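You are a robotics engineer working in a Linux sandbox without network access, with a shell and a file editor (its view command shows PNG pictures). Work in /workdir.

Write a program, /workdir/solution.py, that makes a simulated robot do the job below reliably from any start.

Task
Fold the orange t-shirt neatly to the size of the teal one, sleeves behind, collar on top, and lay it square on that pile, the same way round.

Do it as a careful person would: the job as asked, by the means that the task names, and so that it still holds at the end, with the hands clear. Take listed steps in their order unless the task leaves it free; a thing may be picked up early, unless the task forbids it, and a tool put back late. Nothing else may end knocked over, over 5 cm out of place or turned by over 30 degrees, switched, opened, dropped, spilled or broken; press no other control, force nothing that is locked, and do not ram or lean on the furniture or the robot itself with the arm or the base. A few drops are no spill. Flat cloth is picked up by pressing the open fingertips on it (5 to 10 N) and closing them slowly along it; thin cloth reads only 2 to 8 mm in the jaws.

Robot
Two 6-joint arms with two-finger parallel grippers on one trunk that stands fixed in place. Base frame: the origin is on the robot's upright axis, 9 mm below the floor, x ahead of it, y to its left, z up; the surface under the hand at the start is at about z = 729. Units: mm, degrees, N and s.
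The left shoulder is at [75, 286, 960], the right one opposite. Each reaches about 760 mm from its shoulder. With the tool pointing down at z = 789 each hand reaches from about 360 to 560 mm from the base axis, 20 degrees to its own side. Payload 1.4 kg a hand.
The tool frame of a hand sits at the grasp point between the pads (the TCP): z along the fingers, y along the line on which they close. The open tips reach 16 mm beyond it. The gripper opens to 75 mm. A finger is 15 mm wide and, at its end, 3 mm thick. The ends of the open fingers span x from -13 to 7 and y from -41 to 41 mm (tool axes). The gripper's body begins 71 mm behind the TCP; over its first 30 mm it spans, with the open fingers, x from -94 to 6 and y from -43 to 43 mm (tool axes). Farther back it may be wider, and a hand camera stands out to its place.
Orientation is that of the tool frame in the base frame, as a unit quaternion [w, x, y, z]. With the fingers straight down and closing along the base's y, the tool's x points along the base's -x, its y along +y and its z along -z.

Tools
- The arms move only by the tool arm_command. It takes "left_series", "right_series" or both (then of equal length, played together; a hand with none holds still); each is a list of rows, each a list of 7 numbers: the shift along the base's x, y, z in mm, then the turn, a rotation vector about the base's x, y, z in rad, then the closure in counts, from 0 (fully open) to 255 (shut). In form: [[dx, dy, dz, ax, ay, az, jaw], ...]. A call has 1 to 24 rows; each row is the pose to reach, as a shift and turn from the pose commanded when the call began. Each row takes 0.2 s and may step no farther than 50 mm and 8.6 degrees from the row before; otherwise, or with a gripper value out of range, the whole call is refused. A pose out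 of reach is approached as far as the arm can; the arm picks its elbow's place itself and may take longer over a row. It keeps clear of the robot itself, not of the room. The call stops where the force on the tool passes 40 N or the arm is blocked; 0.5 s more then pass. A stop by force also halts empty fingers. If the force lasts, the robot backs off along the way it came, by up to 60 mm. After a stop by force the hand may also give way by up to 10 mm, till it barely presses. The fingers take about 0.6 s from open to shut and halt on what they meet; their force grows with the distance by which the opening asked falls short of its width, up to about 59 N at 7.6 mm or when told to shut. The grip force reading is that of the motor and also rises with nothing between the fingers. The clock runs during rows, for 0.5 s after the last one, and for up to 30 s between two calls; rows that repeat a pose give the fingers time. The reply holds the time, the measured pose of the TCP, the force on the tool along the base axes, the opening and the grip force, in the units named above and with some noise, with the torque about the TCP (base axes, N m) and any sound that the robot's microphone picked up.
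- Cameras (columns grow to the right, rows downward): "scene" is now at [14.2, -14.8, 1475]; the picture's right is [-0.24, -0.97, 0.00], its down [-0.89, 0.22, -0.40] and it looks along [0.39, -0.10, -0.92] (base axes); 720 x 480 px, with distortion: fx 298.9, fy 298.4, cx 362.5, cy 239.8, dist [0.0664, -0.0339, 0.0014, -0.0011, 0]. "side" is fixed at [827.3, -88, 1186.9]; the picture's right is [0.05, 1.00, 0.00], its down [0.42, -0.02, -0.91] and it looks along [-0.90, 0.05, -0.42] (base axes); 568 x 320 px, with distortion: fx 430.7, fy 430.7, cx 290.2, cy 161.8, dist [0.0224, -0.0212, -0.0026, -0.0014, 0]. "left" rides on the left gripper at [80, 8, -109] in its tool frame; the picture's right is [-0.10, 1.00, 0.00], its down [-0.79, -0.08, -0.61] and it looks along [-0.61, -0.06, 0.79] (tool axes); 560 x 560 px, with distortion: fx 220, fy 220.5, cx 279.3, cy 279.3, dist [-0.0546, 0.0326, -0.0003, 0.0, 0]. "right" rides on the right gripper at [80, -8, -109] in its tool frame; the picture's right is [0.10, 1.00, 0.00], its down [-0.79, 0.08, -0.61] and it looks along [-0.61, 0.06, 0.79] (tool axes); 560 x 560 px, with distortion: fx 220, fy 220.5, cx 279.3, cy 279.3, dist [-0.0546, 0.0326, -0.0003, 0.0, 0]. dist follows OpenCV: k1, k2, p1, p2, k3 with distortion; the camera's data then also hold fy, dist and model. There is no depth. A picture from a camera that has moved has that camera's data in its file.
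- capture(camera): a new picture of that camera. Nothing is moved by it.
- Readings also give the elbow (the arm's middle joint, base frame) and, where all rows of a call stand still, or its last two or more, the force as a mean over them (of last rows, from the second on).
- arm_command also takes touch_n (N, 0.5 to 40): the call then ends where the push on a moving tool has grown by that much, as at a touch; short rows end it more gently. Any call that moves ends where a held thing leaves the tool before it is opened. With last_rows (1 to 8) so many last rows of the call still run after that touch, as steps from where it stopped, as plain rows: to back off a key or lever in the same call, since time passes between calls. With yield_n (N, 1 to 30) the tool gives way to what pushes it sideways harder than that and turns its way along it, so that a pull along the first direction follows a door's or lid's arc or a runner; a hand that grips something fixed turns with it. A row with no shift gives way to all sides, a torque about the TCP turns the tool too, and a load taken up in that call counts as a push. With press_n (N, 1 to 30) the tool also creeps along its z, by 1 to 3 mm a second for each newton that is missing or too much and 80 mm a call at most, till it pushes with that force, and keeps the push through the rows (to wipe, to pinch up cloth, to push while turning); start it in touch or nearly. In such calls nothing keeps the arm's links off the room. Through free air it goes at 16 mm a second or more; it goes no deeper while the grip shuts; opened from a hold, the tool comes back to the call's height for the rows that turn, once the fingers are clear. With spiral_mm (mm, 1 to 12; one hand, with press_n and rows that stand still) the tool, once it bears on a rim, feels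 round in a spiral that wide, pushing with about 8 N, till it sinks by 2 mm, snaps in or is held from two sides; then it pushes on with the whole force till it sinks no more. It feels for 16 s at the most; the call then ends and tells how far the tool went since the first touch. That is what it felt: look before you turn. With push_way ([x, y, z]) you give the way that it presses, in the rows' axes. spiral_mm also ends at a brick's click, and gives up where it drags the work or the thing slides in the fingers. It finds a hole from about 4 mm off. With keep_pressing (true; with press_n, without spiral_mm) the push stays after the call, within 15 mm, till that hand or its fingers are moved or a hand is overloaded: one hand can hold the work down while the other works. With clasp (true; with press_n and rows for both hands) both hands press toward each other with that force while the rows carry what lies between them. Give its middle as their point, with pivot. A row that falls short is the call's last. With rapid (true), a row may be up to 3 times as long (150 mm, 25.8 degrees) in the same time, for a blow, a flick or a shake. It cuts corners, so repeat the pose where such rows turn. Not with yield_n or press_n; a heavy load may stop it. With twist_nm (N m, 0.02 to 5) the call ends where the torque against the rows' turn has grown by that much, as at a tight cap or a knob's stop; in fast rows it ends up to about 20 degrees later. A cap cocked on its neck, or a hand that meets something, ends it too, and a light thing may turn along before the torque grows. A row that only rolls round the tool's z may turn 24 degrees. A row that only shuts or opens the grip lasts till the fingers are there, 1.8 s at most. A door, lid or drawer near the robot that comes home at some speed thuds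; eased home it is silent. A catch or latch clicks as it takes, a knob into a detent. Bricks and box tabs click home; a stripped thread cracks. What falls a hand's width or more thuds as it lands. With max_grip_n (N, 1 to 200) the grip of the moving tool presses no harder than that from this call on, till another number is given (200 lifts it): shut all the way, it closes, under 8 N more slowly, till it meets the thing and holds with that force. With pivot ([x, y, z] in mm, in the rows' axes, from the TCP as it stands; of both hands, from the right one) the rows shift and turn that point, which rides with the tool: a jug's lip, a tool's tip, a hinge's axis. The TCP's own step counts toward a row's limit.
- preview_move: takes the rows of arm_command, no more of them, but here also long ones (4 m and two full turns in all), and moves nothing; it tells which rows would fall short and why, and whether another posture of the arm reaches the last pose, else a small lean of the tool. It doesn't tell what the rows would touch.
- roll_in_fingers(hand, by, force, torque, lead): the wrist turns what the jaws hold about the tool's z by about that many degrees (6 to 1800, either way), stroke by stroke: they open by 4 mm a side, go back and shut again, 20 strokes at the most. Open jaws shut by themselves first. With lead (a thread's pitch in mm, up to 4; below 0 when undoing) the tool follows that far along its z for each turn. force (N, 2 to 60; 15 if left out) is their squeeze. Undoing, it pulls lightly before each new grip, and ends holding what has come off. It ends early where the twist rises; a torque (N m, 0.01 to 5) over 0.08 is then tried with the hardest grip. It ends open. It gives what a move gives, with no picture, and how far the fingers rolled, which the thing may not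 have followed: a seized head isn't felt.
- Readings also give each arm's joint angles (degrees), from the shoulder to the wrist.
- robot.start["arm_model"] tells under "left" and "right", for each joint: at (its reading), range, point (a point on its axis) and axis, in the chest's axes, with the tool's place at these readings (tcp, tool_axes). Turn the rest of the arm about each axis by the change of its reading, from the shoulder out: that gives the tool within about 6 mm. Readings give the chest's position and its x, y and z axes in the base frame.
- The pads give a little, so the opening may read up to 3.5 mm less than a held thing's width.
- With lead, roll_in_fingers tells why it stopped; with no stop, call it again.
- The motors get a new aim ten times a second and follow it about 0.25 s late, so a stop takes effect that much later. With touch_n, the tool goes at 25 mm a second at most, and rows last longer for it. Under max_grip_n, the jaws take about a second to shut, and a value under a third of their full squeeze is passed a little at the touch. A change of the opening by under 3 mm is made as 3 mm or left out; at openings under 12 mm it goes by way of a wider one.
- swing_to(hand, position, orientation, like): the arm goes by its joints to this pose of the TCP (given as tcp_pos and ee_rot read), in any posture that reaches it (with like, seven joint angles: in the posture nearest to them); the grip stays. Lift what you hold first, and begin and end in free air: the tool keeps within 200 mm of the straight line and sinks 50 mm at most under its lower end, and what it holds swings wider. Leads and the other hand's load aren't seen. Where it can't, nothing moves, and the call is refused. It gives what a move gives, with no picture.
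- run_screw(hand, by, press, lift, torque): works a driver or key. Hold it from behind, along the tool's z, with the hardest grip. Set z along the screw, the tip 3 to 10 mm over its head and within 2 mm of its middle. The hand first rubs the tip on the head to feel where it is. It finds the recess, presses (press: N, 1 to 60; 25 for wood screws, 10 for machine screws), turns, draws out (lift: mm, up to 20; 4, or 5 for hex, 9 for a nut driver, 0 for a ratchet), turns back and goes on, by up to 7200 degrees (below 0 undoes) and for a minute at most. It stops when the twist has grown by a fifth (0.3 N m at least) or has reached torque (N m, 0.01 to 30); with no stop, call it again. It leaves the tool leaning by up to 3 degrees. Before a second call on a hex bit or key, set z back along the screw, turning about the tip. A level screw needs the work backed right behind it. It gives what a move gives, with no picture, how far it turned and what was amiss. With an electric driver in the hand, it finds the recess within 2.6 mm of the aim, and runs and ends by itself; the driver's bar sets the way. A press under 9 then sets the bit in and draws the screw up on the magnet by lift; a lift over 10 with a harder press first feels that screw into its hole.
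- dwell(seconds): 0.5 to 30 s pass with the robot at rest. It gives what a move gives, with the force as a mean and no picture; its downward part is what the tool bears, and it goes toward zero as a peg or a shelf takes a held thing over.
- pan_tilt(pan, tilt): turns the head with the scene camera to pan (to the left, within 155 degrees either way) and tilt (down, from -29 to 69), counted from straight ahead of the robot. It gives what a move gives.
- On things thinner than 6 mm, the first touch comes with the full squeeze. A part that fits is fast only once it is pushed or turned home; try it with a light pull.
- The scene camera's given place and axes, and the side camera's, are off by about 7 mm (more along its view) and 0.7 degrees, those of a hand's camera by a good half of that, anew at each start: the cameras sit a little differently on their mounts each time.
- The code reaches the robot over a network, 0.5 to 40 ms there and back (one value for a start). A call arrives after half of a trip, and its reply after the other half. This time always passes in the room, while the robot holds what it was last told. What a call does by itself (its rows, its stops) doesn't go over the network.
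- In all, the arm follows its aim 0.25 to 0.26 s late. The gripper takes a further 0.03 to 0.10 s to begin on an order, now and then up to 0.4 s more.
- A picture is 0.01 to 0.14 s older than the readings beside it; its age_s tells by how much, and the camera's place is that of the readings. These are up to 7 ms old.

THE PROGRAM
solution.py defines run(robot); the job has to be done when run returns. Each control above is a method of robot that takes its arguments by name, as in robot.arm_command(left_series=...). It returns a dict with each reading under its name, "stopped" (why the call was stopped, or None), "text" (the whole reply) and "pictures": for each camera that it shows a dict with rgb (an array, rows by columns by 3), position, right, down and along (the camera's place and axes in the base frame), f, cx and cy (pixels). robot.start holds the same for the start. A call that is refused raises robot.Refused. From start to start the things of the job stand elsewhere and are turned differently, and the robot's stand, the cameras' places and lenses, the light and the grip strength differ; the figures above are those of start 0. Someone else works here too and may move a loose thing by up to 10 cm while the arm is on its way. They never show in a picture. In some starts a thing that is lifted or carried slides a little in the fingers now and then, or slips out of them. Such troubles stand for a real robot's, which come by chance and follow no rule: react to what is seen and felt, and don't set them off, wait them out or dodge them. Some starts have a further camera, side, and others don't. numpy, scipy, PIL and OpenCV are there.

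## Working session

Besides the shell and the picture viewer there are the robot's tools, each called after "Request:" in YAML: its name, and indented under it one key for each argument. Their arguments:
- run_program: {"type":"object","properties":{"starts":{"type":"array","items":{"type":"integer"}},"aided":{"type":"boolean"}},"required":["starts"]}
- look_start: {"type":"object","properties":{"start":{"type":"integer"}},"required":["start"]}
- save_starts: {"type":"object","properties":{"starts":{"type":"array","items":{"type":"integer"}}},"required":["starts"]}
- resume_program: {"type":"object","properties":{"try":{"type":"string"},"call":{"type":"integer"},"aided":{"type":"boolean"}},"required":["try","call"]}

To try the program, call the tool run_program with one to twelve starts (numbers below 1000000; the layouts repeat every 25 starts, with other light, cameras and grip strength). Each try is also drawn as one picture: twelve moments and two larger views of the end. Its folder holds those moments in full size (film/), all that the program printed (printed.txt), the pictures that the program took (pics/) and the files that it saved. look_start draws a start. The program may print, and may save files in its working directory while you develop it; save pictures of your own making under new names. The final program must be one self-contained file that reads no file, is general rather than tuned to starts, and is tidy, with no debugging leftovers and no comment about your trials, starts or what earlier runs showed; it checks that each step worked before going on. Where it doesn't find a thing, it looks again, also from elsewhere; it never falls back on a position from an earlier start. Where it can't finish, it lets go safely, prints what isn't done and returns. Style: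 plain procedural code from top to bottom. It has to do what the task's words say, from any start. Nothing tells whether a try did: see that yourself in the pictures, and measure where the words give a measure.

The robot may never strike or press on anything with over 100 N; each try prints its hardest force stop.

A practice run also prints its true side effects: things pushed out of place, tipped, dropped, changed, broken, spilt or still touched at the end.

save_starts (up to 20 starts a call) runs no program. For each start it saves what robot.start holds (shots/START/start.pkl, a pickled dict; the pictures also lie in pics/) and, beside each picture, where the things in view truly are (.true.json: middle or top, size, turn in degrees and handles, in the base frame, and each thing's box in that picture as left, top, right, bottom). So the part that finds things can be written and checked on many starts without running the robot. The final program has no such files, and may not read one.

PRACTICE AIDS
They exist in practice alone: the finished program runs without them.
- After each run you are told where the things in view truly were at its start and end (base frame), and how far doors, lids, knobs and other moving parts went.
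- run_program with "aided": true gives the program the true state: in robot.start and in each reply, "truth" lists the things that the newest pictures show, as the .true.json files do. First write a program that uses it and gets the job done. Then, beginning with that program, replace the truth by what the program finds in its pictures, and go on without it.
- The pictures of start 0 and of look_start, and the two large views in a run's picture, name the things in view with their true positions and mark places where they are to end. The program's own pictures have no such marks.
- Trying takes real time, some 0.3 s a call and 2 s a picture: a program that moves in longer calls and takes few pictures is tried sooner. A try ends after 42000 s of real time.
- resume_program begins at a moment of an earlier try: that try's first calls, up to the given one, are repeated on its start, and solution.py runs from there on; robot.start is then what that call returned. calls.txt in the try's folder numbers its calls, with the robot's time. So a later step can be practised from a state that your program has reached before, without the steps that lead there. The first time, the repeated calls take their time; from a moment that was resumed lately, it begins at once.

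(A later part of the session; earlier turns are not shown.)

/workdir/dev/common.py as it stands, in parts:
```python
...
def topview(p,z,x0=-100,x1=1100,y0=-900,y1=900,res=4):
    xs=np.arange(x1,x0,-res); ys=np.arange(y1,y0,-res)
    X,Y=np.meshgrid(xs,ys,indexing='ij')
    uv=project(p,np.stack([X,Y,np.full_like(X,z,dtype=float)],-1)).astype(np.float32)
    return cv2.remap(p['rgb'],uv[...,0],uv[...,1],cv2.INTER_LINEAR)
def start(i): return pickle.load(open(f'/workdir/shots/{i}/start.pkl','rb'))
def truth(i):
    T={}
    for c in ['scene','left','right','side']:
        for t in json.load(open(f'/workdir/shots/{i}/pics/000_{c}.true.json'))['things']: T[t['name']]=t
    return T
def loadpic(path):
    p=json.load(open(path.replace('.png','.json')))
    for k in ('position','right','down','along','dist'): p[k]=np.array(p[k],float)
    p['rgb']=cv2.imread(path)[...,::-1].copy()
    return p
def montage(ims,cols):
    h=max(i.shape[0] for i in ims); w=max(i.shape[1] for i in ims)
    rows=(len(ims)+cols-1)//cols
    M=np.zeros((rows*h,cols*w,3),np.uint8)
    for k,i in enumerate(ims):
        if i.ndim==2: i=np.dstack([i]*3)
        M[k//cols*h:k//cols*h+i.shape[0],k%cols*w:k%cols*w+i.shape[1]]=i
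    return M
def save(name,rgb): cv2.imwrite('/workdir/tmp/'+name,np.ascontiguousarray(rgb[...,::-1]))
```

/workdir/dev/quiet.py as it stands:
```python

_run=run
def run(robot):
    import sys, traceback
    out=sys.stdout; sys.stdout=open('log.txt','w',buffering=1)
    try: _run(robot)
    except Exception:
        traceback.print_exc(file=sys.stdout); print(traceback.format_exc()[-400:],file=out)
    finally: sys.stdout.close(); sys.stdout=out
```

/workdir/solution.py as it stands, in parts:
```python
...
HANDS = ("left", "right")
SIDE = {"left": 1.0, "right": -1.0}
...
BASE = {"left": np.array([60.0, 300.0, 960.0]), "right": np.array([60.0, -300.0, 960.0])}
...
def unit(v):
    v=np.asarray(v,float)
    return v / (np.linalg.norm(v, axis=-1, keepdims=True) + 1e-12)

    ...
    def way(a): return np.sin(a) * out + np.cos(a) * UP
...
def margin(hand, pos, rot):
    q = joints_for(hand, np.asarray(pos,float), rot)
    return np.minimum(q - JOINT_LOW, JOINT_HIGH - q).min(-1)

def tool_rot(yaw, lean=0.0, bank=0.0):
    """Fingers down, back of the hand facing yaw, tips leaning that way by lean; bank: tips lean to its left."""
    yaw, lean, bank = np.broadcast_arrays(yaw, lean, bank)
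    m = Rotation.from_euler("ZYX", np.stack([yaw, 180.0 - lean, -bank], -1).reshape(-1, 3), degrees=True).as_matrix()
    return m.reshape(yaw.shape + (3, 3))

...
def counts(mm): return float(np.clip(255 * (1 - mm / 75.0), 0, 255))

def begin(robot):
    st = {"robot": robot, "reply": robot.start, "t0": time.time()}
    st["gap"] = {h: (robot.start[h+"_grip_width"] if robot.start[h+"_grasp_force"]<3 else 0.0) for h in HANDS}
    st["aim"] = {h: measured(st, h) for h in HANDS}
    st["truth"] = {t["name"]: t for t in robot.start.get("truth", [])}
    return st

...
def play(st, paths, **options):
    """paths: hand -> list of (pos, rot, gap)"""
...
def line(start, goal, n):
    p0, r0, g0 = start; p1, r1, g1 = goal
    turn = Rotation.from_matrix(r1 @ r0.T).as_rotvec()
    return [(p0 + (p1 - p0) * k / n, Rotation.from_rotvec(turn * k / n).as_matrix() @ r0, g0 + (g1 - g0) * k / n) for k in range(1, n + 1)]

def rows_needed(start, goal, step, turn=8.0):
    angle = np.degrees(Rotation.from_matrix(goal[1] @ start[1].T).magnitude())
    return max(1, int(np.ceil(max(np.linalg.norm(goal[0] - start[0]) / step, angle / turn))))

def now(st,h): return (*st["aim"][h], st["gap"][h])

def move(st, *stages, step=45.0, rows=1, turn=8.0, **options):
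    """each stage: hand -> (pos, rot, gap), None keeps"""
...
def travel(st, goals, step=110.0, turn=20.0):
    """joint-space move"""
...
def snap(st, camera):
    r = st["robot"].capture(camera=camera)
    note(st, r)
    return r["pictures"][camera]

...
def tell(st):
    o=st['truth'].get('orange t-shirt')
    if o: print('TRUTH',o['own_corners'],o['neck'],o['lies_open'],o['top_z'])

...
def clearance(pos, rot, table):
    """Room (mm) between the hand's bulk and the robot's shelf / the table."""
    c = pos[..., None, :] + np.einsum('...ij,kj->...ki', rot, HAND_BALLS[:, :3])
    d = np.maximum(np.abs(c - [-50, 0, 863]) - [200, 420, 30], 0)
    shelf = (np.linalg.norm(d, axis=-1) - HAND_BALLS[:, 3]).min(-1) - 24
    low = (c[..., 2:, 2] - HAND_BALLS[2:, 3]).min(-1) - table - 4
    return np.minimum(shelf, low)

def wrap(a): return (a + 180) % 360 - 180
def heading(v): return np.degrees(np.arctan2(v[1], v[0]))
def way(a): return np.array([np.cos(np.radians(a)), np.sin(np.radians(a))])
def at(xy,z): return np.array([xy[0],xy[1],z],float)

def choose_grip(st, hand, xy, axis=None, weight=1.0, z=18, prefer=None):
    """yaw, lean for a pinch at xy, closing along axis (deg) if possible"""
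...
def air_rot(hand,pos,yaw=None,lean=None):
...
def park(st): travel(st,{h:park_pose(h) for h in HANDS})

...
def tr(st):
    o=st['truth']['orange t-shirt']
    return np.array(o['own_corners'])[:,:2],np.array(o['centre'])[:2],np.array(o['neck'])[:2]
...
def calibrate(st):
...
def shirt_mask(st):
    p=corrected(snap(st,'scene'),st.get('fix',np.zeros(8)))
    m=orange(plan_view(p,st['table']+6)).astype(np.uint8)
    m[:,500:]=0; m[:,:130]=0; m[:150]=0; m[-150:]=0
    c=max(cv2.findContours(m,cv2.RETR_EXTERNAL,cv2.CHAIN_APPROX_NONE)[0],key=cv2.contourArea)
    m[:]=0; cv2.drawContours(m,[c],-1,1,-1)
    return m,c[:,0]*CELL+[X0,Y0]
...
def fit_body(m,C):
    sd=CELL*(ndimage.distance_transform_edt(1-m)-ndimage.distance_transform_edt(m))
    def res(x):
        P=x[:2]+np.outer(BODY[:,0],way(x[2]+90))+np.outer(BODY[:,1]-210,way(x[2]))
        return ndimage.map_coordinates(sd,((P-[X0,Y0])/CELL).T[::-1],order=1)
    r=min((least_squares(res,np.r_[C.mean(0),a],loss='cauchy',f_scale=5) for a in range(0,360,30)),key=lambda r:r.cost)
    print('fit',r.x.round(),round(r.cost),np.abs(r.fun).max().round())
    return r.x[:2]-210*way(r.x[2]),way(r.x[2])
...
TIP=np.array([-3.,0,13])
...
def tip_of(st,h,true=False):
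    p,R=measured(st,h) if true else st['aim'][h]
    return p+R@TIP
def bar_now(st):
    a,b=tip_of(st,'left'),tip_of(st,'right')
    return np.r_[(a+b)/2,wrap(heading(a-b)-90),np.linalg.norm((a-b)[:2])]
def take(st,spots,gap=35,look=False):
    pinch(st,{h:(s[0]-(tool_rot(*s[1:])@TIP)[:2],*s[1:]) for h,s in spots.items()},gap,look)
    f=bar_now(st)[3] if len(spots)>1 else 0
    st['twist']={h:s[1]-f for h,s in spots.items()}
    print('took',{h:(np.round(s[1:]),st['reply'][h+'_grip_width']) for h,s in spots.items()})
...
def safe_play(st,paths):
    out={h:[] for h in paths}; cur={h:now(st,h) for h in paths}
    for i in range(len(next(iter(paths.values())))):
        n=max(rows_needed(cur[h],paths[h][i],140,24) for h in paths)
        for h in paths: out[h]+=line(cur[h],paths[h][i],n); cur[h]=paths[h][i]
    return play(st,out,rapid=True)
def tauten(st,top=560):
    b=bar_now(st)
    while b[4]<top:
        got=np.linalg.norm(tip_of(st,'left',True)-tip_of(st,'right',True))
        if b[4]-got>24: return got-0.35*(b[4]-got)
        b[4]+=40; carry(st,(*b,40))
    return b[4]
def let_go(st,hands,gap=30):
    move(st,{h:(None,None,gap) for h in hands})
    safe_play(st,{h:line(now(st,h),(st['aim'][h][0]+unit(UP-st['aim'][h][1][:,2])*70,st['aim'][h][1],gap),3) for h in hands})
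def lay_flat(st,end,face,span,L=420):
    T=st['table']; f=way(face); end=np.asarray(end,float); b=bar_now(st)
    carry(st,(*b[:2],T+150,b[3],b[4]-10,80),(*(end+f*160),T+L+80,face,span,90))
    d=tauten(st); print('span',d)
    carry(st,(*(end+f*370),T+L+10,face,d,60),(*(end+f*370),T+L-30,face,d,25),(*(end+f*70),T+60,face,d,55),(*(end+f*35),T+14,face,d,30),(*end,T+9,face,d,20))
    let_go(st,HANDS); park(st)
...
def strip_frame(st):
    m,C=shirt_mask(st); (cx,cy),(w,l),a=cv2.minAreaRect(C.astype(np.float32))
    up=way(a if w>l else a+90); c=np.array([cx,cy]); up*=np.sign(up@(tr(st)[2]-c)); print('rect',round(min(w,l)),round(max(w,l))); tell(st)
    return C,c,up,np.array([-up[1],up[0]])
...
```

View /workdir/tmp/m.png

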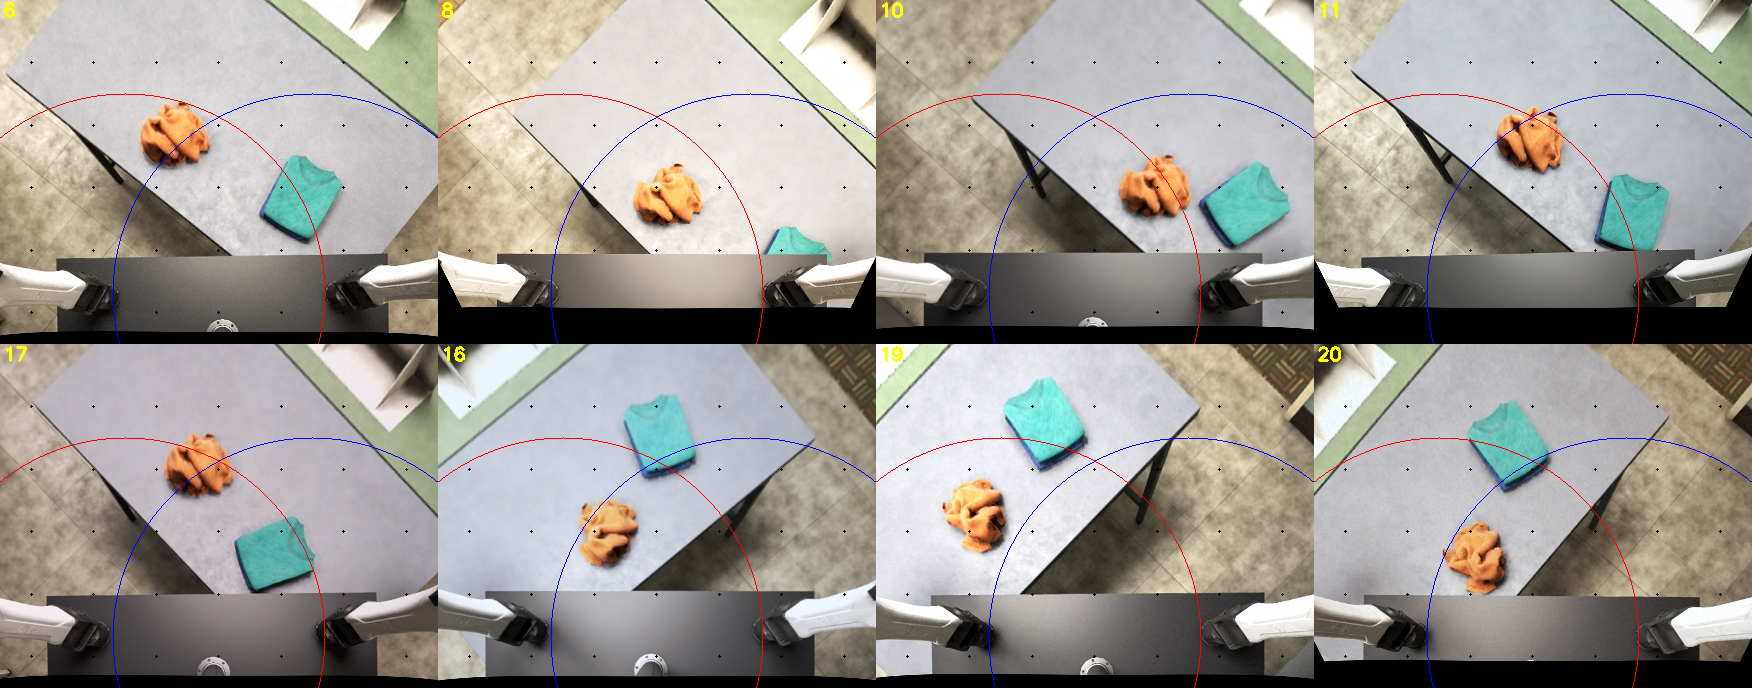

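```bash
cd /workdir/dev; grep -o "the arm would meet the other arm.*" ../runs/013_start25/log.txt | head -2 | cut -c1-600; python3 -c "
from common import *
for i in (0,14):
    print({k:{a:b for a,b in v.items() if a not in('box',)} for k,v in truth(i).items() if 'orange' not in k})
"
cat > lib6.py <<'E'

def pinch(st, spots, gap=40, look=False, top=0, force=7.5):
    T=st['table']
    R={h:tool_rot(*s[1:]) for h,s in spots.items()}
    travel(st,{h:(at(s[0],T+110),air_rot(h,at(s[0],T+110),s[1],s[2]),gap) for h,s in spots.items()})
    paths={}
    for h,s in spots.items():
        r=np.linalg.norm(s[0]-BASE[h][:2]); depth=18-force/0.38*(r/450)**2
        a=(at(s[0],T+36),R[h],gap); b=(at(s[0],T+depth),R[h],gap)
        paths[h]=line(now(st,h),a,max(3,rows_needed(now(st,h),a,45)))+line(a,b,5)
    play(st,paths)
    if look:
        for h in spots: snap(st,h)
    move(st,{h:(None,None,0) for h in spots})
def take_sure(st,P,c,gap=35,grip=None):
    for k in range(3):
        take(st,{h:(P[h],*(grip[h] if grip else choose_grip(st,h,P[h],heading(P[h]-c)))) for h in P},gap)
        bad=[h for h in P if st['reply'][h+'_grip_width']<0.6]
        if not bad: return
        let_go(st,list(P))
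        for h in bad: P[h]=P[h]+10*unit(c-P[h])
    raise Exception('no grip')
def face_up(robot):
    st=begin(robot); park(st)
    st['reply']=robot.pan_tilt(pan=0,tilt=60); snap(st,'scene')
    st['table']=st['truth']['orange t-shirt']['own_corners'][2][2]-1
    calibrate(st)
    oc,c,nk=tr(st)
    take_sure(st,{'left':oc[3],'right':oc[2]+12*unit(oc[2]-c)},c,30,{h:(-SIDE[h]*50,20) for h in HANDS})
    lay_flat(st,[300,0],0,420,330); snap(st,'scene')
    oc,c,nk=tr(st)
    a,b=sorted(oc[:2],key=lambda p:-p[1])
    take_sure(st,{'left':a+14*unit(c-a),'right':b+14*unit(c-b)},c)
    lay_flat(st,[370,-110],35,280)
    return st
def japanese(st,axis,hrev,end,face,u0=95,gap=35):
    T=st['table']; f=way(face); end=np.array(end,float)
    m,C=shirt_mask(st); o,up=fit_body(m,C); lat=np.array([-up[1],up[0]]); u=(C-o)@lat; v=(C-o)@up
    k=np.abs(u-u0)<4; ins=14 if axis==90 else 8
    P={'left':o+lat*u0+up*(v[k].max()-ins),'right':o+lat*u0+up*(v[k].min()+ins)}
    take_sure(st,P,(P['left']+P['right'])/2,gap,{h:choose_grip(st,h,P[h],heading(up)+axis,2) for h in HANDS})
    b=bar_now(st)
    carry(st,(*(b[:2]-lat*30),T+150,b[3],b[4]-5,50),(*(end+f*60),T+400,face,b[4],60))
    d=tauten(st); print('span',d)
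    carry(st,*[(*(end+f*s),T+z,face,d,v) for s,z,v in [(60,340,30),(200,hrev+15,30),(220,hrev,20),(190,hrev-40,25),(40,35,30),(0,12,20)]])
    let_go(st,HANDS); park(st)
def halve(st,axis,gap=40):
    T=st['table']; C,c,up,lat=strip_frame(st); u=(C-c)@lat; v=(C-c)@up; v0=v.max()-228
    k=np.abs(v-v0)<5; ins=16 if axis==0 else 10
    a,b=sorted([c+up*v0+lat*(u[k].max()-ins),c+up*v0+lat*(u[k].min()+ins)],key=lambda p:-p[1])
    f=heading(a-b)-90; P={'left':a,'right':b}
    if axis is None: 
        q=(a+b)/2; take(st,{'left':(q,*choose_grip(st,'left',q,heading(up),2))},60,True)
        solo(st,'left',*[(*(q+up*s),T+z,0,v) for s,z,v in [(40,100,35),(130,205,35),(130,206,.4)]])
        snap(st,'side')
        solo(st,'left',*[(*(q+up*s),T+z,0,v) for s,z,v in [(90,170,25),(-60,45,30),(-90,16,20)]])
        let_go(st,['left']); park(st); return
    take(st,{h:(P[h],*((f,10) if axis==90 else (f-SIDE[h]*70,27))) for h in HANDS},gap,True)
    b=bar_now(st); q=b[:2]; d=b[4]-(0 if axis==0 else 6)
    carry(st,(*(q+up*40),T+100,b[3],d,35),(*(q+up*130),T+205,b[3],d,35),(*(q+up*130),T+206,b[3],d,.4),keep=True)
    snap(st,'side')
    carry(st,(*(q+up*90),T+170,b[3],d,25),(*(q-up*60),T+45,b[3],d,30),(*(q-up*90),T+16,b[3],d,20),keep=True)
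    let_go(st,HANDS); park(st)
def orient_path(st,h,pts,yaws,keep=None):
    dy,tilt,bank=[a.ravel() for a in np.meshgrid(np.arange(-110,111,10.),np.arange(-30,111,7.),[0] if keep is None else [-30,-20,-10,0,10,20,30])]
    if keep is not None: k=tilt<62; dy,tilt,bank=dy[k],tilt[k],bank[k]
    prevR=st['aim'][h][1][None]; cost=np.zeros(1); back=[]; Rs=[]
    for i,(p,y) in enumerate(zip(pts,yaws)):
        rad=heading(p-BASE[h])
        R=tool_rot(rad,tilt,bank)@Rotation.from_euler('z',-dy,degrees=True).as_matrix()
        P=p-R@TIP
        own=40*np.maximum(0,4-margin(h,P,R))+20*np.maximum(0,-clearance(P,R,st['table']))
        if keep is None: own+=0.6*np.abs(wrap(rad+dy-y))+0.5*np.abs(tilt)
        else: own+=2*np.degrees(np.arccos(np.clip((R.reshape(-1,9)@keep.ravel()-1)/2,-1,1)))
        k=np.argsort(own)[:500]; R=R[k]; own=own[k]
        ang=np.degrees(np.arccos(np.clip((R.reshape(-1,9)@prevR.reshape(-1,9).T-1)/2,-1,1)))
        tot=cost+0.12*ang**2+50*np.maximum(0,ang-20)
        back.append(tot.argmin(1)); cost=tot.min(1)+own; prevR=R; Rs.append(R)
    k=cost.argmin(); out=[]
    for p,R,b in zip(pts[::-1],Rs[::-1],back[::-1]):
        out.append((p-R[k]@TIP,R[k],st['gap'][h])); k=b[k]
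    return out[::-1]
def carry(st,*stages,keep=False):
    cur=bar_now(st); B=[]
    for s in stages:
        g=np.array(s[:5],float); n=int(np.ceil((np.linalg.norm((g-cur)[:3])+np.radians(abs(g[3]-cur[3]))*max(g[4]/2,200)+abs(g[4]-cur[4])/2+.01)/s[5]))
        B+=[cur+(g-cur)*k/n for k in range(1,n+1)]; cur=g
    paths={h:orient_path(st,h,[at(b[:2]+SIDE[h]*b[4]/2*way(b[3]+90),b[2]) for b in B],[b[3]+st['twist'][h] for b in B],st['aim'][h][1] if keep else None) for h in HANDS}
    return safe_play(st,paths)
def solo(st,h,*stages):
    """stage: x,y,z,turn so far,step"""
    cur=np.r_[tip_of(st,h),0]; B=[]
    for s in stages:
        g=np.array(s[:4],float); n=int(np.ceil((np.linalg.norm((g-cur)[:3])+np.radians(abs(g[3]-cur[3]))*150+.01)/s[4]))
        B+=[cur+(g-cur)*k/n for k in range(1,n+1)]; cur=g
    r=safe_play(st,{h:orient_path(st,h,[b[:3] for b in B],[b[3]+st['twist'][h] for b in B])})
    st['twist'][h]+=cur[3]
def transfer(st,gap,ins):
    T=st['table']; m,C=shirt_mask(st); (cx,cy),(w,l),a=cv2.minAreaRect(C.astype(np.float32)); c=np.array([cx,cy]); print('packet',round(w),round(l)); tell(st)
    up=max((way(a+90*k) for k in range(4)),key=lambda d:d@(tr(st)[2]-c)); lat=np.array([-up[1],up[0]]); u=(C-c)@lat; v=(C-c)@up
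    k=np.abs(v-v.min()-50)<25; u0=(u[k].max()+u[k].min())/2
    q=c+lat*u0+up*(v[np.abs(u-u0)<15].min()+ins)
    pile=[t for n,t in st['truth'].items() if 'teal' in n][0]; pc=np.array(pile.get('top',pile.get('centre')))[:2]; f=way(pile['yaw']+90)
    h='right'; turn=wrap(heading(f)-heading(up)); G=pc-f*(114-ins)
    yaw=min((heading(up)+s for s in (90,-90)),key=lambda y:max(abs(wrap(y-heading(q-BASE[h][:2]))),abs(wrap(y+turn-heading(G-BASE[h][:2])))))
    print('turn',turn,'yaw',yaw,wrap(yaw-heading(q-BASE[h][:2])),wrap(yaw+turn-heading(G-BASE[h][:2])))
    take(st,{h:(q,yaw,0)},gap,True)
    solo(st,h,(*(q+up*60),T+140,0,35),(*(q+up*120),T+310,0,35),(*(G+f*220),T+310,turn,40),(*(G+f*220),T+285,turn,8))
    snap(st,'side'); snap(st,'scene')
    solo(st,h,(*(G+f*190),T+245,0,25),(*(G+f*30),T+85,0,30),(*G,T+60,0,20))
    let_go(st,[h]); park(st); snap(st,'scene'); tell(st); print(pile)
def probe(robot):
    import pickle,re
    st=begin(robot); park(st); travel(st,{h:([400,SIDE[h]*220,850],tool_rot(0,10),40) for h in HANDS})
    rng=np.random.default_rng(1); out=[]
    while len(out)<400:
        mid=np.array([rng.uniform(380,560),rng.uniform(-150,150),rng.uniform(740,950)]); f=rng.uniform(-85,85)
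        R={h:tool_rot(heading(mid-BASE[h])+rng.uniform(-100,100),rng.uniform(-5,35),rng.uniform(-10,10)) for h in HANDS}
        P={h:[mid+SIDE[h]*d/2*at(way(f+90),0) for d in np.linspace(300,70,24)] for h in HANDS}
        if min(margin(h,np.array(P[h]),np.array([R[h]]*24)).min() for h in HANDS)<3: continue
        rows={h+'_series':[[*map(float,p-st['aim'][h][0]),*map(float,Rotation.from_matrix(R[h]@st['aim'][h][1].T).as_rotvec()),counts(40)] for p in P[h]] for h in HANDS}
        out.append((P,R,robot.preview_move(**rows)['text']))
    pickle.dump(out,open('probe.pkl','wb'))
E
cat > e10.py <<'E'
def run(robot):
    k={298.9:0,339.6:1,300.2:2,291.3:3,334.6:4,348.2:5,302.9:6,336.9:7}[robot.start['pictures']['scene']['f']]
    if k==7: return probe(robot)
    st=face_up(robot); print('variant',k)
    japanese(st,90,150,[370,30],-45)
    halve(st,[90,0,90,0,90,0,None][k])
    transfer(st,*[(45,10),(45,10),(40,25),(40,25),(70,15),(70,15),(45,10)][k])
E
cat lib[0-6].py e10.py quiet.py > ../solution.py
```

```text
the arm would meet the other arm; short by 48.0 mm and 3.0 degrees)', 'right hand out of reach, approached as far as the arm can: row 8 (row 8: the arm would meet the other arm; short by 57.0 mm and 4.0 degrees)']
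the arm would meet the other arm; short by 31.0 mm and 1.0 degrees)']
{'folded teal t-shirt': {'name': 'folded teal t-shirt', 'centre': [385.0, -482.0, 760.0], 'size': [189.0, 229.0, 21.0], 'yaw': -90.0, 'tilt': 0, 'foot_top_z': [750.0, 771.0]}, 'folded blue t-shirt': {'name': 'folded blue t-shirt', 'centre': [383.0, -479.0, 739.0], 'size': [189.0, 229.0, 21.0], 'yaw': -93.0, 'tilt': 0, 'foot_top_z': [727.0, 751.0]}}
{'folded teal t-shirt': {'name': 'folded teal t-shirt', 'centre': [442.0, -596.0, 743.0], 'size': [189.0, 229.0, 21.0], 'yaw': -65.0, 'tilt': 0, 'foot_top_z': [732.0, 753.0]}, 'folded blue t-shirt': {'name': 'folded blue t-shirt', 'centre': [439.0, -596.0, 721.0], 'size': [189.0, 229.0, 21.0], 'yaw': -68.0, 'tilt': 0, 'foot_top_z': [709.0, 734.0]}}
```

Request:
run_program:
  starts: [0,25,50,75,14,39,64,89]
  aided: true

```text
start 0: the program ran to its end; ended at 86 s after 67 calls; force stops 0; side effects: guest tee is still touched; picture: runs/014_start0/film.png
truly, at the start (base frame, mm): orange t-shirt middle [343.0, -12.0, 759.0], its own corners (two of the hem, then the upper outer ends) [[311.0, -31.0, 731.0], [359.0, -30.0, 731.0], [416.0, -67.0, 730.0], [294.0, 70.0, 730.0]], the middle of its top edge [391.0, 31.0, 730.0], 20% lying open; folded teal t-shirt middle [385.0, -482.0, 760.0], turned -90.0 degrees; folded blue t-shirt middle [383.0, -479.0, 739.0], turned -93.0 degrees
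truly, at the end (base frame, mm): orange t-shirt middle [465.0, 17.0, 748.0], its own corners (two of the hem, then the upper outer ends) [[258.0, -42.0, 752.0], [354.0, -101.0, 738.0], [502.0, 84.0, 730.0], [551.0, 22.0, 769.0]], the middle of its top edge [605.0, 114.0, 731.0], 35% lying open
 line 86, in play
    r = st["reply"] = st["robot"].arm_command(**rows, **options)
                      ~~~~~~~~~~~~~~~~~~~~~~~^^^^^^^^^^^^^^^^^^^
           ~~~~~~~~~~~~^^
Refused: row 1 steps farther than a row can; nothing moved

start 25: the program ran to its end; ended at 114 s after 74 calls; force stops 0; side effects: none; picture: runs/014_start25/film.png
truly, at the start (base frame, mm): orange t-shirt middle [343.0, -12.0, 756.0], its own corners (two of the hem, then the upper outer ends) [[311.0, -31.0, 728.0], [359.0, -30.0, 728.0], [416.0, -67.0, 727.0], [294.0, 70.0, 727.0]], the middle of its top edge [391.0, 31.0, 728.0], 20% lying open; folded teal t-shirt middle [385.0, -482.0, 758.0], turned -90.0 degrees; folded blue t-shirt middle [383.0, -479.0, 736.0], turned -93.0 degrees
truly, at the end (base frame, mm): orange t-shirt middle [379.0, -496.0, 788.0], its own corners (two of the hem, then the upper outer ends) [[436.0, -465.0, 773.0], [406.0, -521.0, 770.0], [453.0, -497.0, 778.0], [462.0, -427.0, 777.0]], the middle of its top edge [458.0, -524.0, 782.0], 27% lying open; folded teal t-shirt middle [385.0, -482.0, 758.0], turned -90.0 degrees; folded blue t-shirt middle [383.0, -479.0, 736.0], turned -93.0 degrees

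start 50: the program ran to its end; ended at 106 s after 74 calls; force stops 0; side effects: none; picture: runs/014_start50/film.png
truly, at the start (base frame, mm): orange t-shirt middle [343.0, -12.0, 756.0], its own corners (two of the hem, then the upper outer ends) [[311.0, -31.0, 727.0], [359.0, -30.0, 727.0], [416.0, -67.0, 727.0], [294.0, 70.0, 727.0]], the middle of its top edge [391.0, 31.0, 727.0], 20% lying open; folded teal t-shirt middle [385.0, -482.0, 757.0], turned -90.0 degrees; folded blue t-shirt middle [383.0, -479.0, 736.0], turned -93.0 degrees
truly, at the end (base frame, mm): orange t-shirt middle [466.0, -436.0, 767.0], its own corners (two of the hem, then the upper outer ends) [[316.0, -428.0, 775.0], [414.0, -585.0, 790.0], [459.0, -357.0, 727.0], [525.0, -405.0, 737.0]], the middle of its top edge [585.0, -327.0, 742.0], 35% lying open; folded teal t-shirt middle [385.0, -482.0, 757.0], turned -90.0 degrees; folded blue t-shirt middle [383.0, -479.0, 736.0], turned -93.0 degrees

start 75: the program ran to its end; ended at 137 s after 83 calls; force stops 0; side effects: none; picture: runs/014_start75/film.png
truly, at the start (base frame, mm): orange t-shirt middle [343.0, -12.0, 748.0], its own corners (two of the hem, then the upper outer ends) [[311.0, -31.0, 719.0], [359.0, -30.0, 719.0], [416.0, -67.0, 719.0], [294.0, 70.0, 719.0]], the middle of its top edge [391.0, 31.0, 719.0], 20% lying open; folded teal t-shirt middle [385.0, -482.0, 749.0], turned -90.0 degrees; folded blue t-shirt middle [383.0, -479.0, 728.0], turned -93.0 degrees
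truly, at the end (base frame, mm): orange t-shirt middle [386.0, -498.0, 779.0], its own corners (two of the hem, then the upper outer ends) [[439.0, -466.0, 761.0], [416.0, -556.0, 782.0], [479.0, -497.0, 766.0], [420.0, -517.0, 798.0]], the middle of its top edge [460.0, -540.0, 783.0], 22% lying open; folded teal t-shirt middle [385.0, -482.0, 749.0], turned -90.0 degrees; folded blue t-shirt middle [383.0, -479.0, 728.0], turned -93.0 degrees

start 14: the program ran to its end; ended at 112 s after 75 calls; force stops 0; side effects: none; picture: runs/014_start14/film.png
truly, at the start (base frame, mm): orange t-shirt middle [299.0, -94.0, 741.0], its own corners (two of the hem, then the upper outer ends) [[263.0, -103.0, 713.0], [309.0, -116.0, 713.0], [353.0, -168.0, 712.0], [276.0, -1.0, 712.0]], the middle of its top edge [358.0, -67.0, 713.0], 21% lying open; folded teal t-shirt middle [442.0, -596.0, 743.0], turned -65.0 degrees; folded blue t-shirt middle [439.0, -596.0, 721.0], turned -68.0 degrees
truly, at the end (base frame, mm): orange t-shirt middle [477.0, -590.0, 762.0], its own corners (two of the hem, then the upper outer ends) [[444.0, -595.0, 760.0], [353.0, -639.0, 765.0], [501.0, -570.0, 754.0], [556.0, -449.0, 712.0]], the middle of its top edge [576.0, -644.0, 713.0], 35% lying open; folded teal t-shirt middle [442.0, -596.0, 743.0], turned -65.0 degrees; folded blue t-shirt middle [439.0, -596.0, 721.0], turned -68.0 degrees

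start 39: the program ran to its end; ended at 47 s after 39 calls; force stops 0; side effects: guest tee is still touched; picture: runs/014_start39/film.png
truly, at the start (base frame, mm): orange t-shirt middle [299.0, -94.0, 749.0], its own corners (two of the hem, then the upper outer ends) [[263.0, -103.0, 721.0], [309.0, -116.0, 721.0], [353.0, -168.0, 720.0], [276.0, -1.0, 720.0]], the middle of its top edge [358.0, -67.0, 720.0], 21% lying open; folded teal t-shirt middle [442.0, -596.0, 750.0], turned -65.0 degrees; folded blue t-shirt middle [439.0, -596.0, 729.0], turned -68.0 degrees
truly, at the end (base frame, mm): orange t-shirt middle [813.0, -143.0, 863.0], its own corners (two of the hem, then the upper outer ends) [[883.0, -90.0, 878.0], [804.0, -151.0, 1125.0], [866.0, -222.0, 791.0], [708.0, -158.0, 722.0]], the middle of its top edge [847.0, -212.0, 728.0], 15% lying open
 line 86, in play
    r = st["reply"] = st["robot"].arm_command(**rows, **options)
                      ~~~~~~~~~~~~~~~~~~~~~~~^^^^^^^^^^^^^^^^^^^
           ~~~~~~~~~~~~^^
Refused: row 1 steps farther than a row can; nothing moved

start 64: the program ran to its end; ended at 120 s after 74 calls; force stops 0; side effects: none; picture: runs/014_start64/film.png
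truly, at the start (base frame, mm): orange t-shirt middle [299.0, -94.0, 748.0], its own corners (two of the hem, then the upper outer ends) [[263.0, -103.0, 720.0], [309.0, -116.0, 720.0], [353.0, -168.0, 719.0], [276.0, -1.0, 719.0]], the middle of its top edge [358.0, -67.0, 719.0], 21% lying open; folded teal t-shirt middle [442.0, -596.0, 749.0], turned -65.0 degrees; folded blue t-shirt middle [439.0, -596.0, 728.0], turned -68.0 degrees
truly, at the end (base frame, mm): orange t-shirt middle [424.0, -610.0, 777.0], its own corners (two of the hem, then the upper outer ends) [[414.0, -541.0, 761.0], [495.0, -594.0, 761.0], [429.0, -543.0, 764.0], [507.0, -540.0, 766.0]], the middle of its top edge [550.0, -653.0, 765.0], 25% lying open; folded teal t-shirt middle [442.0, -596.0, 749.0], turned -65.0 degrees; folded blue t-shirt middle [439.0, -596.0, 728.0], turned -68.0 degrees

start 89: the program ran to its end; ended at 9 s after 402 calls; force stops 0; side effects: none; picture: runs/014_start89/film.png
truly, at the start (base frame, mm): orange t-shirt middle [299.0, -94.0, 751.0], its own corners (two of the hem, then the upper outer ends) [[263.0, -103.0, 722.0], [309.0, -116.0, 722.0], [353.0, -168.0, 722.0], [276.0, -1.0, 722.0]], the middle of its top edge [358.0, -67.0, 722.0], 21% lying open; folded teal t-shirt middle [442.0, -596.0, 752.0], turned -65.0 degrees; folded blue t-shirt middle [439.0, -596.0, 731.0], turned -68.0 degrees
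truly, at the end (base frame, mm): orange t-shirt middle [299.0, -94.0, 751.0], its own corners (two of the hem, then the upper outer ends) [[263.0, -103.0, 722.0], [309.0, -116.0, 722.0], [353.0, -168.0, 722.0], [276.0, -1.0, 722.0]], the middle of its top edge [358.0, -67.0, 722.0], 21% lying open; folded teal t-shirt middle [442.0, -596.0, 752.0], turned -65.0 degrees; folded blue t-shirt middle [439.0, -596.0, 731.0], turned -68.0 degrees
```

```bash
cd /workdir/dev; cat > v1.py <<'E'
import sys,glob
from common import *
ims=[]
for s in [25,75,50,14,64]:
    fs=sorted(glob.glob(f'/workdir/runs/014_start{s}/pics/*scene.png'))
    for f,box in zip([fs[-5],fs[-4],fs[-3],fs[-1]],[(220,820,-300,300,2),(180,700,-280,240,1.733),(230,630,-250,150,1.333),(200,650,-750,-300,1.5)]):
        im=topview(loadpic(f),735 if box[2]>-700 else 775,*box); cv2.putText(im,str(s),(3,14),0,0.5,(0,0,0),1); ims.append(im)
save('m.png',montage([ims[r*4+c] for c in range(4) for r in range(5)],5))
E
python3 v1.py; cd ../runs; for s in 0 25 50 75 14 39 64; do echo "== $s"; grep -E "took|span|rect|packet|turn|reach|stopped" 014_start$s/log.txt | sed -e 's/^t\([0-9.]*\) .*\[.\(left\|right\) hand/\1 \2/' | cut -c1-200; done
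```

```text
== 0
took {'left': (array([-50.,  20.]), 1.8), 'right': (array([50., 20.]), 1.6)}
span 459.55060380150826
took {'left': (array([-50.,  15.]), 2.1), 'right': (array([45.,  5.]), 2.9)}
span 302.7346000439998
took {'left': (array([35., 30.]), 2.7), 'right': (array([35.,  0.]), 2.0)}
span 396.6102099431788
rect 157 437
72.4 right out of reach, approached as far as the arm can: row 7 (row 7: the arm would meet the other arm; short by 10.0 mm and 1.0 degrees)']
73.1 right out of reach, approached as far as the arm can: row 1 (row 1: the arm would meet the other arm; short by 17.0 mm and 0.0 degrees)']
took {'left': (array([39., 10.]), 0.0), 'right': (array([39., 10.]), 0.0)}
74.8 left out of reach, approached as far as the arm can: row 1 (row 1: the arm would meet the other arm; short by 51.0 mm and 4.0 degrees)', 'right hand out of reach, approached as far as the arm can
75.8 right out of reach, approached as far as the arm can: row 1 (row 1: the arm would meet the other arm; short by 16.0 mm and 4.0 degrees)']
79.2 left out of reach, approached as far as the arm can: row 4 (row 4: joint 4 at its end (1 is at the shoulder); short by 62.0 mm and 1.0 degrees)']
packet 437 158
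turn -38.81138610839844 yaw -51.18861389160156 -91.9831583182413 -50.52754015165618
took {'right': (array([-51.,   0.]), 4.5)}
86.1 right out of reach, approached as far as the arm can: row 3 (row 3: the arm can't take that pose from this posture; short by 17.0 mm and 0.0 degrees)"]
    solo(st,h,(*(q+up*60),T+140,0,35),(*(q+up*120),T+310,0,35),(*(G+f*220),T+310,turn,40),(*(G+f*220),T+285,turn,8))
    return play(st,out,rapid=True)
== 25
took {'left': (array([-50.,  20.]), 2.1), 'right': (array([50., 20.]), 1.9)}
span 451.82589897088366
took {'left': (array([-55.,  20.]), 2.1), 'right': (array([45.,  5.]), 2.5)}
span 308.5960942165339
took {'left': (array([35., 30.]), 4.3), 'right': (array([35.,  0.]), 3.8)}
span 395.9470966800729
rect 211 423
took {'left': (array([-25.,  27.]), 3.1), 'right': (array([115.,  27.]), 3.6)}
packet 231 272
turn -49.76364517211914 yaw -40.23635482788086 -75.41102595371922 -50.52754015165618
took {'right': (array([-40.,   0.]), 6.3)}
== 50
took {'left': (array([-50.,  20.]), 2.2), 'right': (array([50., 20.]), 1.4)}
span 453.11431193934067
took {'left': (array([-50.,  20.]), 2.2), 'right': (array([45.,  5.]), 2.9)}
span 303.44338360417726
took {'left': (array([30., 30.]), 2.5), 'right': (array([30.,  0.]), 2.0)}
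span 388.5799738586532
rect 175 420
73.9 right out of reach, approached as far as the arm can: row 1 (row 1: the arm would meet the other arm; short by 3.0 mm and 0.0 degrees)']
took {'left': (array([42., 10.]), 0.0), 'right': (array([42., 10.]), 0.0)}
75.8 left out of reach, approached as far as the arm can: row 1 (row 1: the arm would meet the other arm; short by 65.0 mm and 3.0 degrees)', 'right hand out of reach, approached as far as the arm can
78.1 right out of reach, approached as far as the arm can: row 8 (row 8: the arm would meet the other arm; short by 16.0 mm and 4.0 degrees)']
80.6 left out of reach, approached as far as the arm can: row 3 (row 3: the arm would meet the other arm; short by 9.0 mm and 0.0 degrees)', "right hand out of reach, approached as far as the arm can:
packet 420 175
turn -42.48863220214844 yaw -47.51136779785156 -82.6589555111457 -52.36107767157793
took {'right': (array([-48.,   0.]), 2.9)}
== 75
took {'left': (array([-50.,  20.]), 2.2), 'right': (array([50., 20.]), 1.4)}
span 452.25891452509416
took {'left': (array([-50.,  15.]), 0.0), 'right': (array([45.,  5.]), 3.6)}
took {'left': (array([-50.,  15.]), 0.0), 'right': (array([45.,  5.]), 3.9)}
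took {'left': (array([-50.,  15.]), 2.0), 'right': (array([45.,  5.]), 4.4)}
span 279.9084689142768
took {'left': (array([40.,  5.]), 5.5), 'right': (array([40.,  0.]), 2.1)}
span 332.11907111440394
rect 163 395
took {'left': (array([-30.,  27.]), 2.0), 'right': (array([110.,  27.]), 2.3)}
packet 225 212
turn -55.491477966308594 yaw -34.508522033691406 -70.4660246292798 -52.36107767157793
took {'right': (array([-35.,   0.]), 4.2)}
== 14
took {'left': (array([-50.,  20.]), 3.7), 'right': (array([50., 20.]), 2.4)}
span 438.48488189860007
took {'left': (array([-50.,  15.]), 1.8), 'right': (array([45.,  5.]), 3.3)}
span 301.9519437638036
took {'left': (array([35., 25.]), 3.3), 'right': (array([35.,  0.]), 2.0)}
span 409.52666610447636
rect 197 417
took {'left': (array([45., 10.]), 4.8), 'right': (array([45., 10.]), 2.2)}
86.5 left out of reach, approached as far as the arm can: row 7 (row 7: the arm would meet the other arm; short by 11.0 mm and 4.0 degrees)']
88.3 left out of reach, approached as far as the arm can: row 2 (row 2: the arm would meet the other arm; short by 14.0 mm and 0.0 degrees)']
packet 271 225
turn -39.57312774658203 yaw -25.42687225341797 -58.19338134055077 -15.864133163816206
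92.1 right out of reach, approached as far as the arm can: row 6 (row 6: joint 4 at its end (1 is at the shoulder); short by 45.0 mm and 2.0 degrees)']
took {'right': (array([-25.,   0.]), 7.5)}
== 39
took {'left': (array([-50.,  20.]), 3.8), 'right': (array([50., 20.]), 2.0)}
span 438.080975627524
took {'left': (array([-50.,  15.]), 1.7), 'right': (array([45.,  5.]), 2.9)}
t38.9 real 25 n9 | l [550 101 814] err [ 140.2   -1.2 -410.2] 53.5deg F [-3.2, 1.9, 0.5] w 0.0 g 41 | r [ 534 -188  815] err [ -36.1  -49.2 -409. ] 65.8deg F [-2.5, -1.5, 0.7] w 2.9 g 53 stopped in ro
span 563.7680577916647
47.2 right out of reach, approached as far as the arm can: row 10 (row 10: the arm is stretched; short by 36.0 mm and 5.0 degrees)']
    return safe_play(st,paths)
    return play(st,out,rapid=True)
== 64
took {'left': (array([-50.,  20.]), 3.7), 'right': (array([50., 20.]), 2.2)}
span 438.65363941908026
took {'left': (array([-50.,  15.]), 1.9), 'right': (array([45.,  5.]), 2.9)}
span 300.03569372977313
took {'left': (array([45.,  5.]), 2.9), 'right': (array([45.,  0.]), 4.5)}
span 395.936909736115
rect 182 437
took {'left': (array([-45.,   0.]), 6.7)}
98.4 left out of reach, approached as far as the arm can: row 3 (row 3: joint 4 at its end (1 is at the shoulder); short by 24.0 mm and 0.0 degrees)']
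packet 232 192
turn -16.89397430419922 yaw -48.10602569580078 -83.3537852358794 -15.245397591376587
took {'right': (array([-48.,   0.]), 8.6)}
```

View /workdir/tmp/m.png

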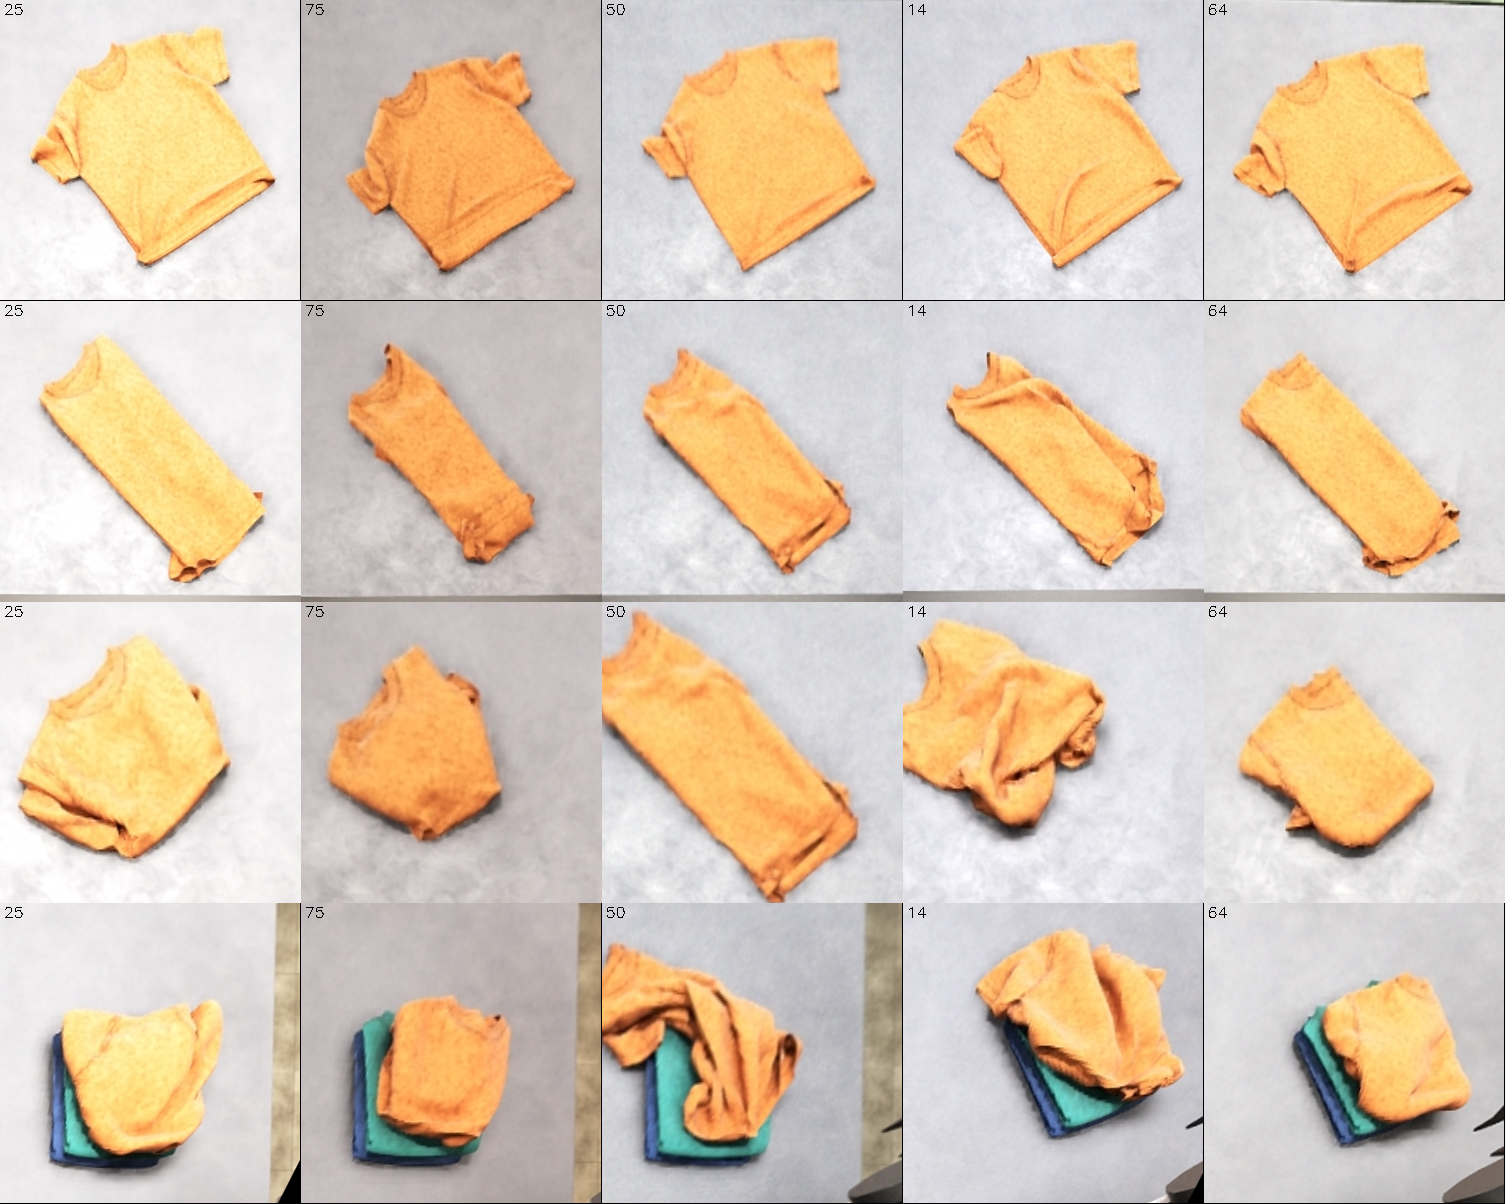

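```bash
cd /workdir/dev; ls ../runs/014_start64/pics/*.png ../runs/014_start64/film | xargs -n1 basename | tr '\n' ' '; cat > v1.py <<'E'
import sys,glob
from common import *
ims=[]
for s in [25,75,64]:
    for f in sorted(glob.glob(f'/workdir/runs/014_start{s}/pics/*side.png'))[-2:]+sorted(glob.glob(f'/workdir/runs/014_start{s}/pics/*right.png'))[-2:-1]:
        im=cv2.imread(f)[...,::-1]; ims.append(im if 'side' in f else im[60:380])
save('m.png',montage(ims,3))
E
python3 v1.py; grep TRUTH ../runs/014_start{25,75,64}/log.txt | awk '{print $(NF-1),$NF}' | tr '\n' ';'
```

```text
000_left.png 000_right.png 000_scene.png 000_side.png 003_scene.png 005_scene.png 007_scene.png 009_scene.png 011_scene.png 013_scene.png 015_scene.png 028_scene.png 041_scene.png 058_scene.png 061_left.png 065_side.png 071_scene.png 074_right.png 080_side.png 081_scene.png 087_scene.png film: 00_0s.png 01_5s.png 02_8s.png 03_10s.png 04_31s.png 05_46s.png 06_66s.png 07_77s.png 08_96s.png 09_106s.png 10_120s.png 11_120s.png 0.49 753.0;0.36 765.0;0.27 823.0;0.36 764.0;0.25 767.0;0.22 811.0;0.47 757.0;0.27 767.0;0.25 804.0;
```

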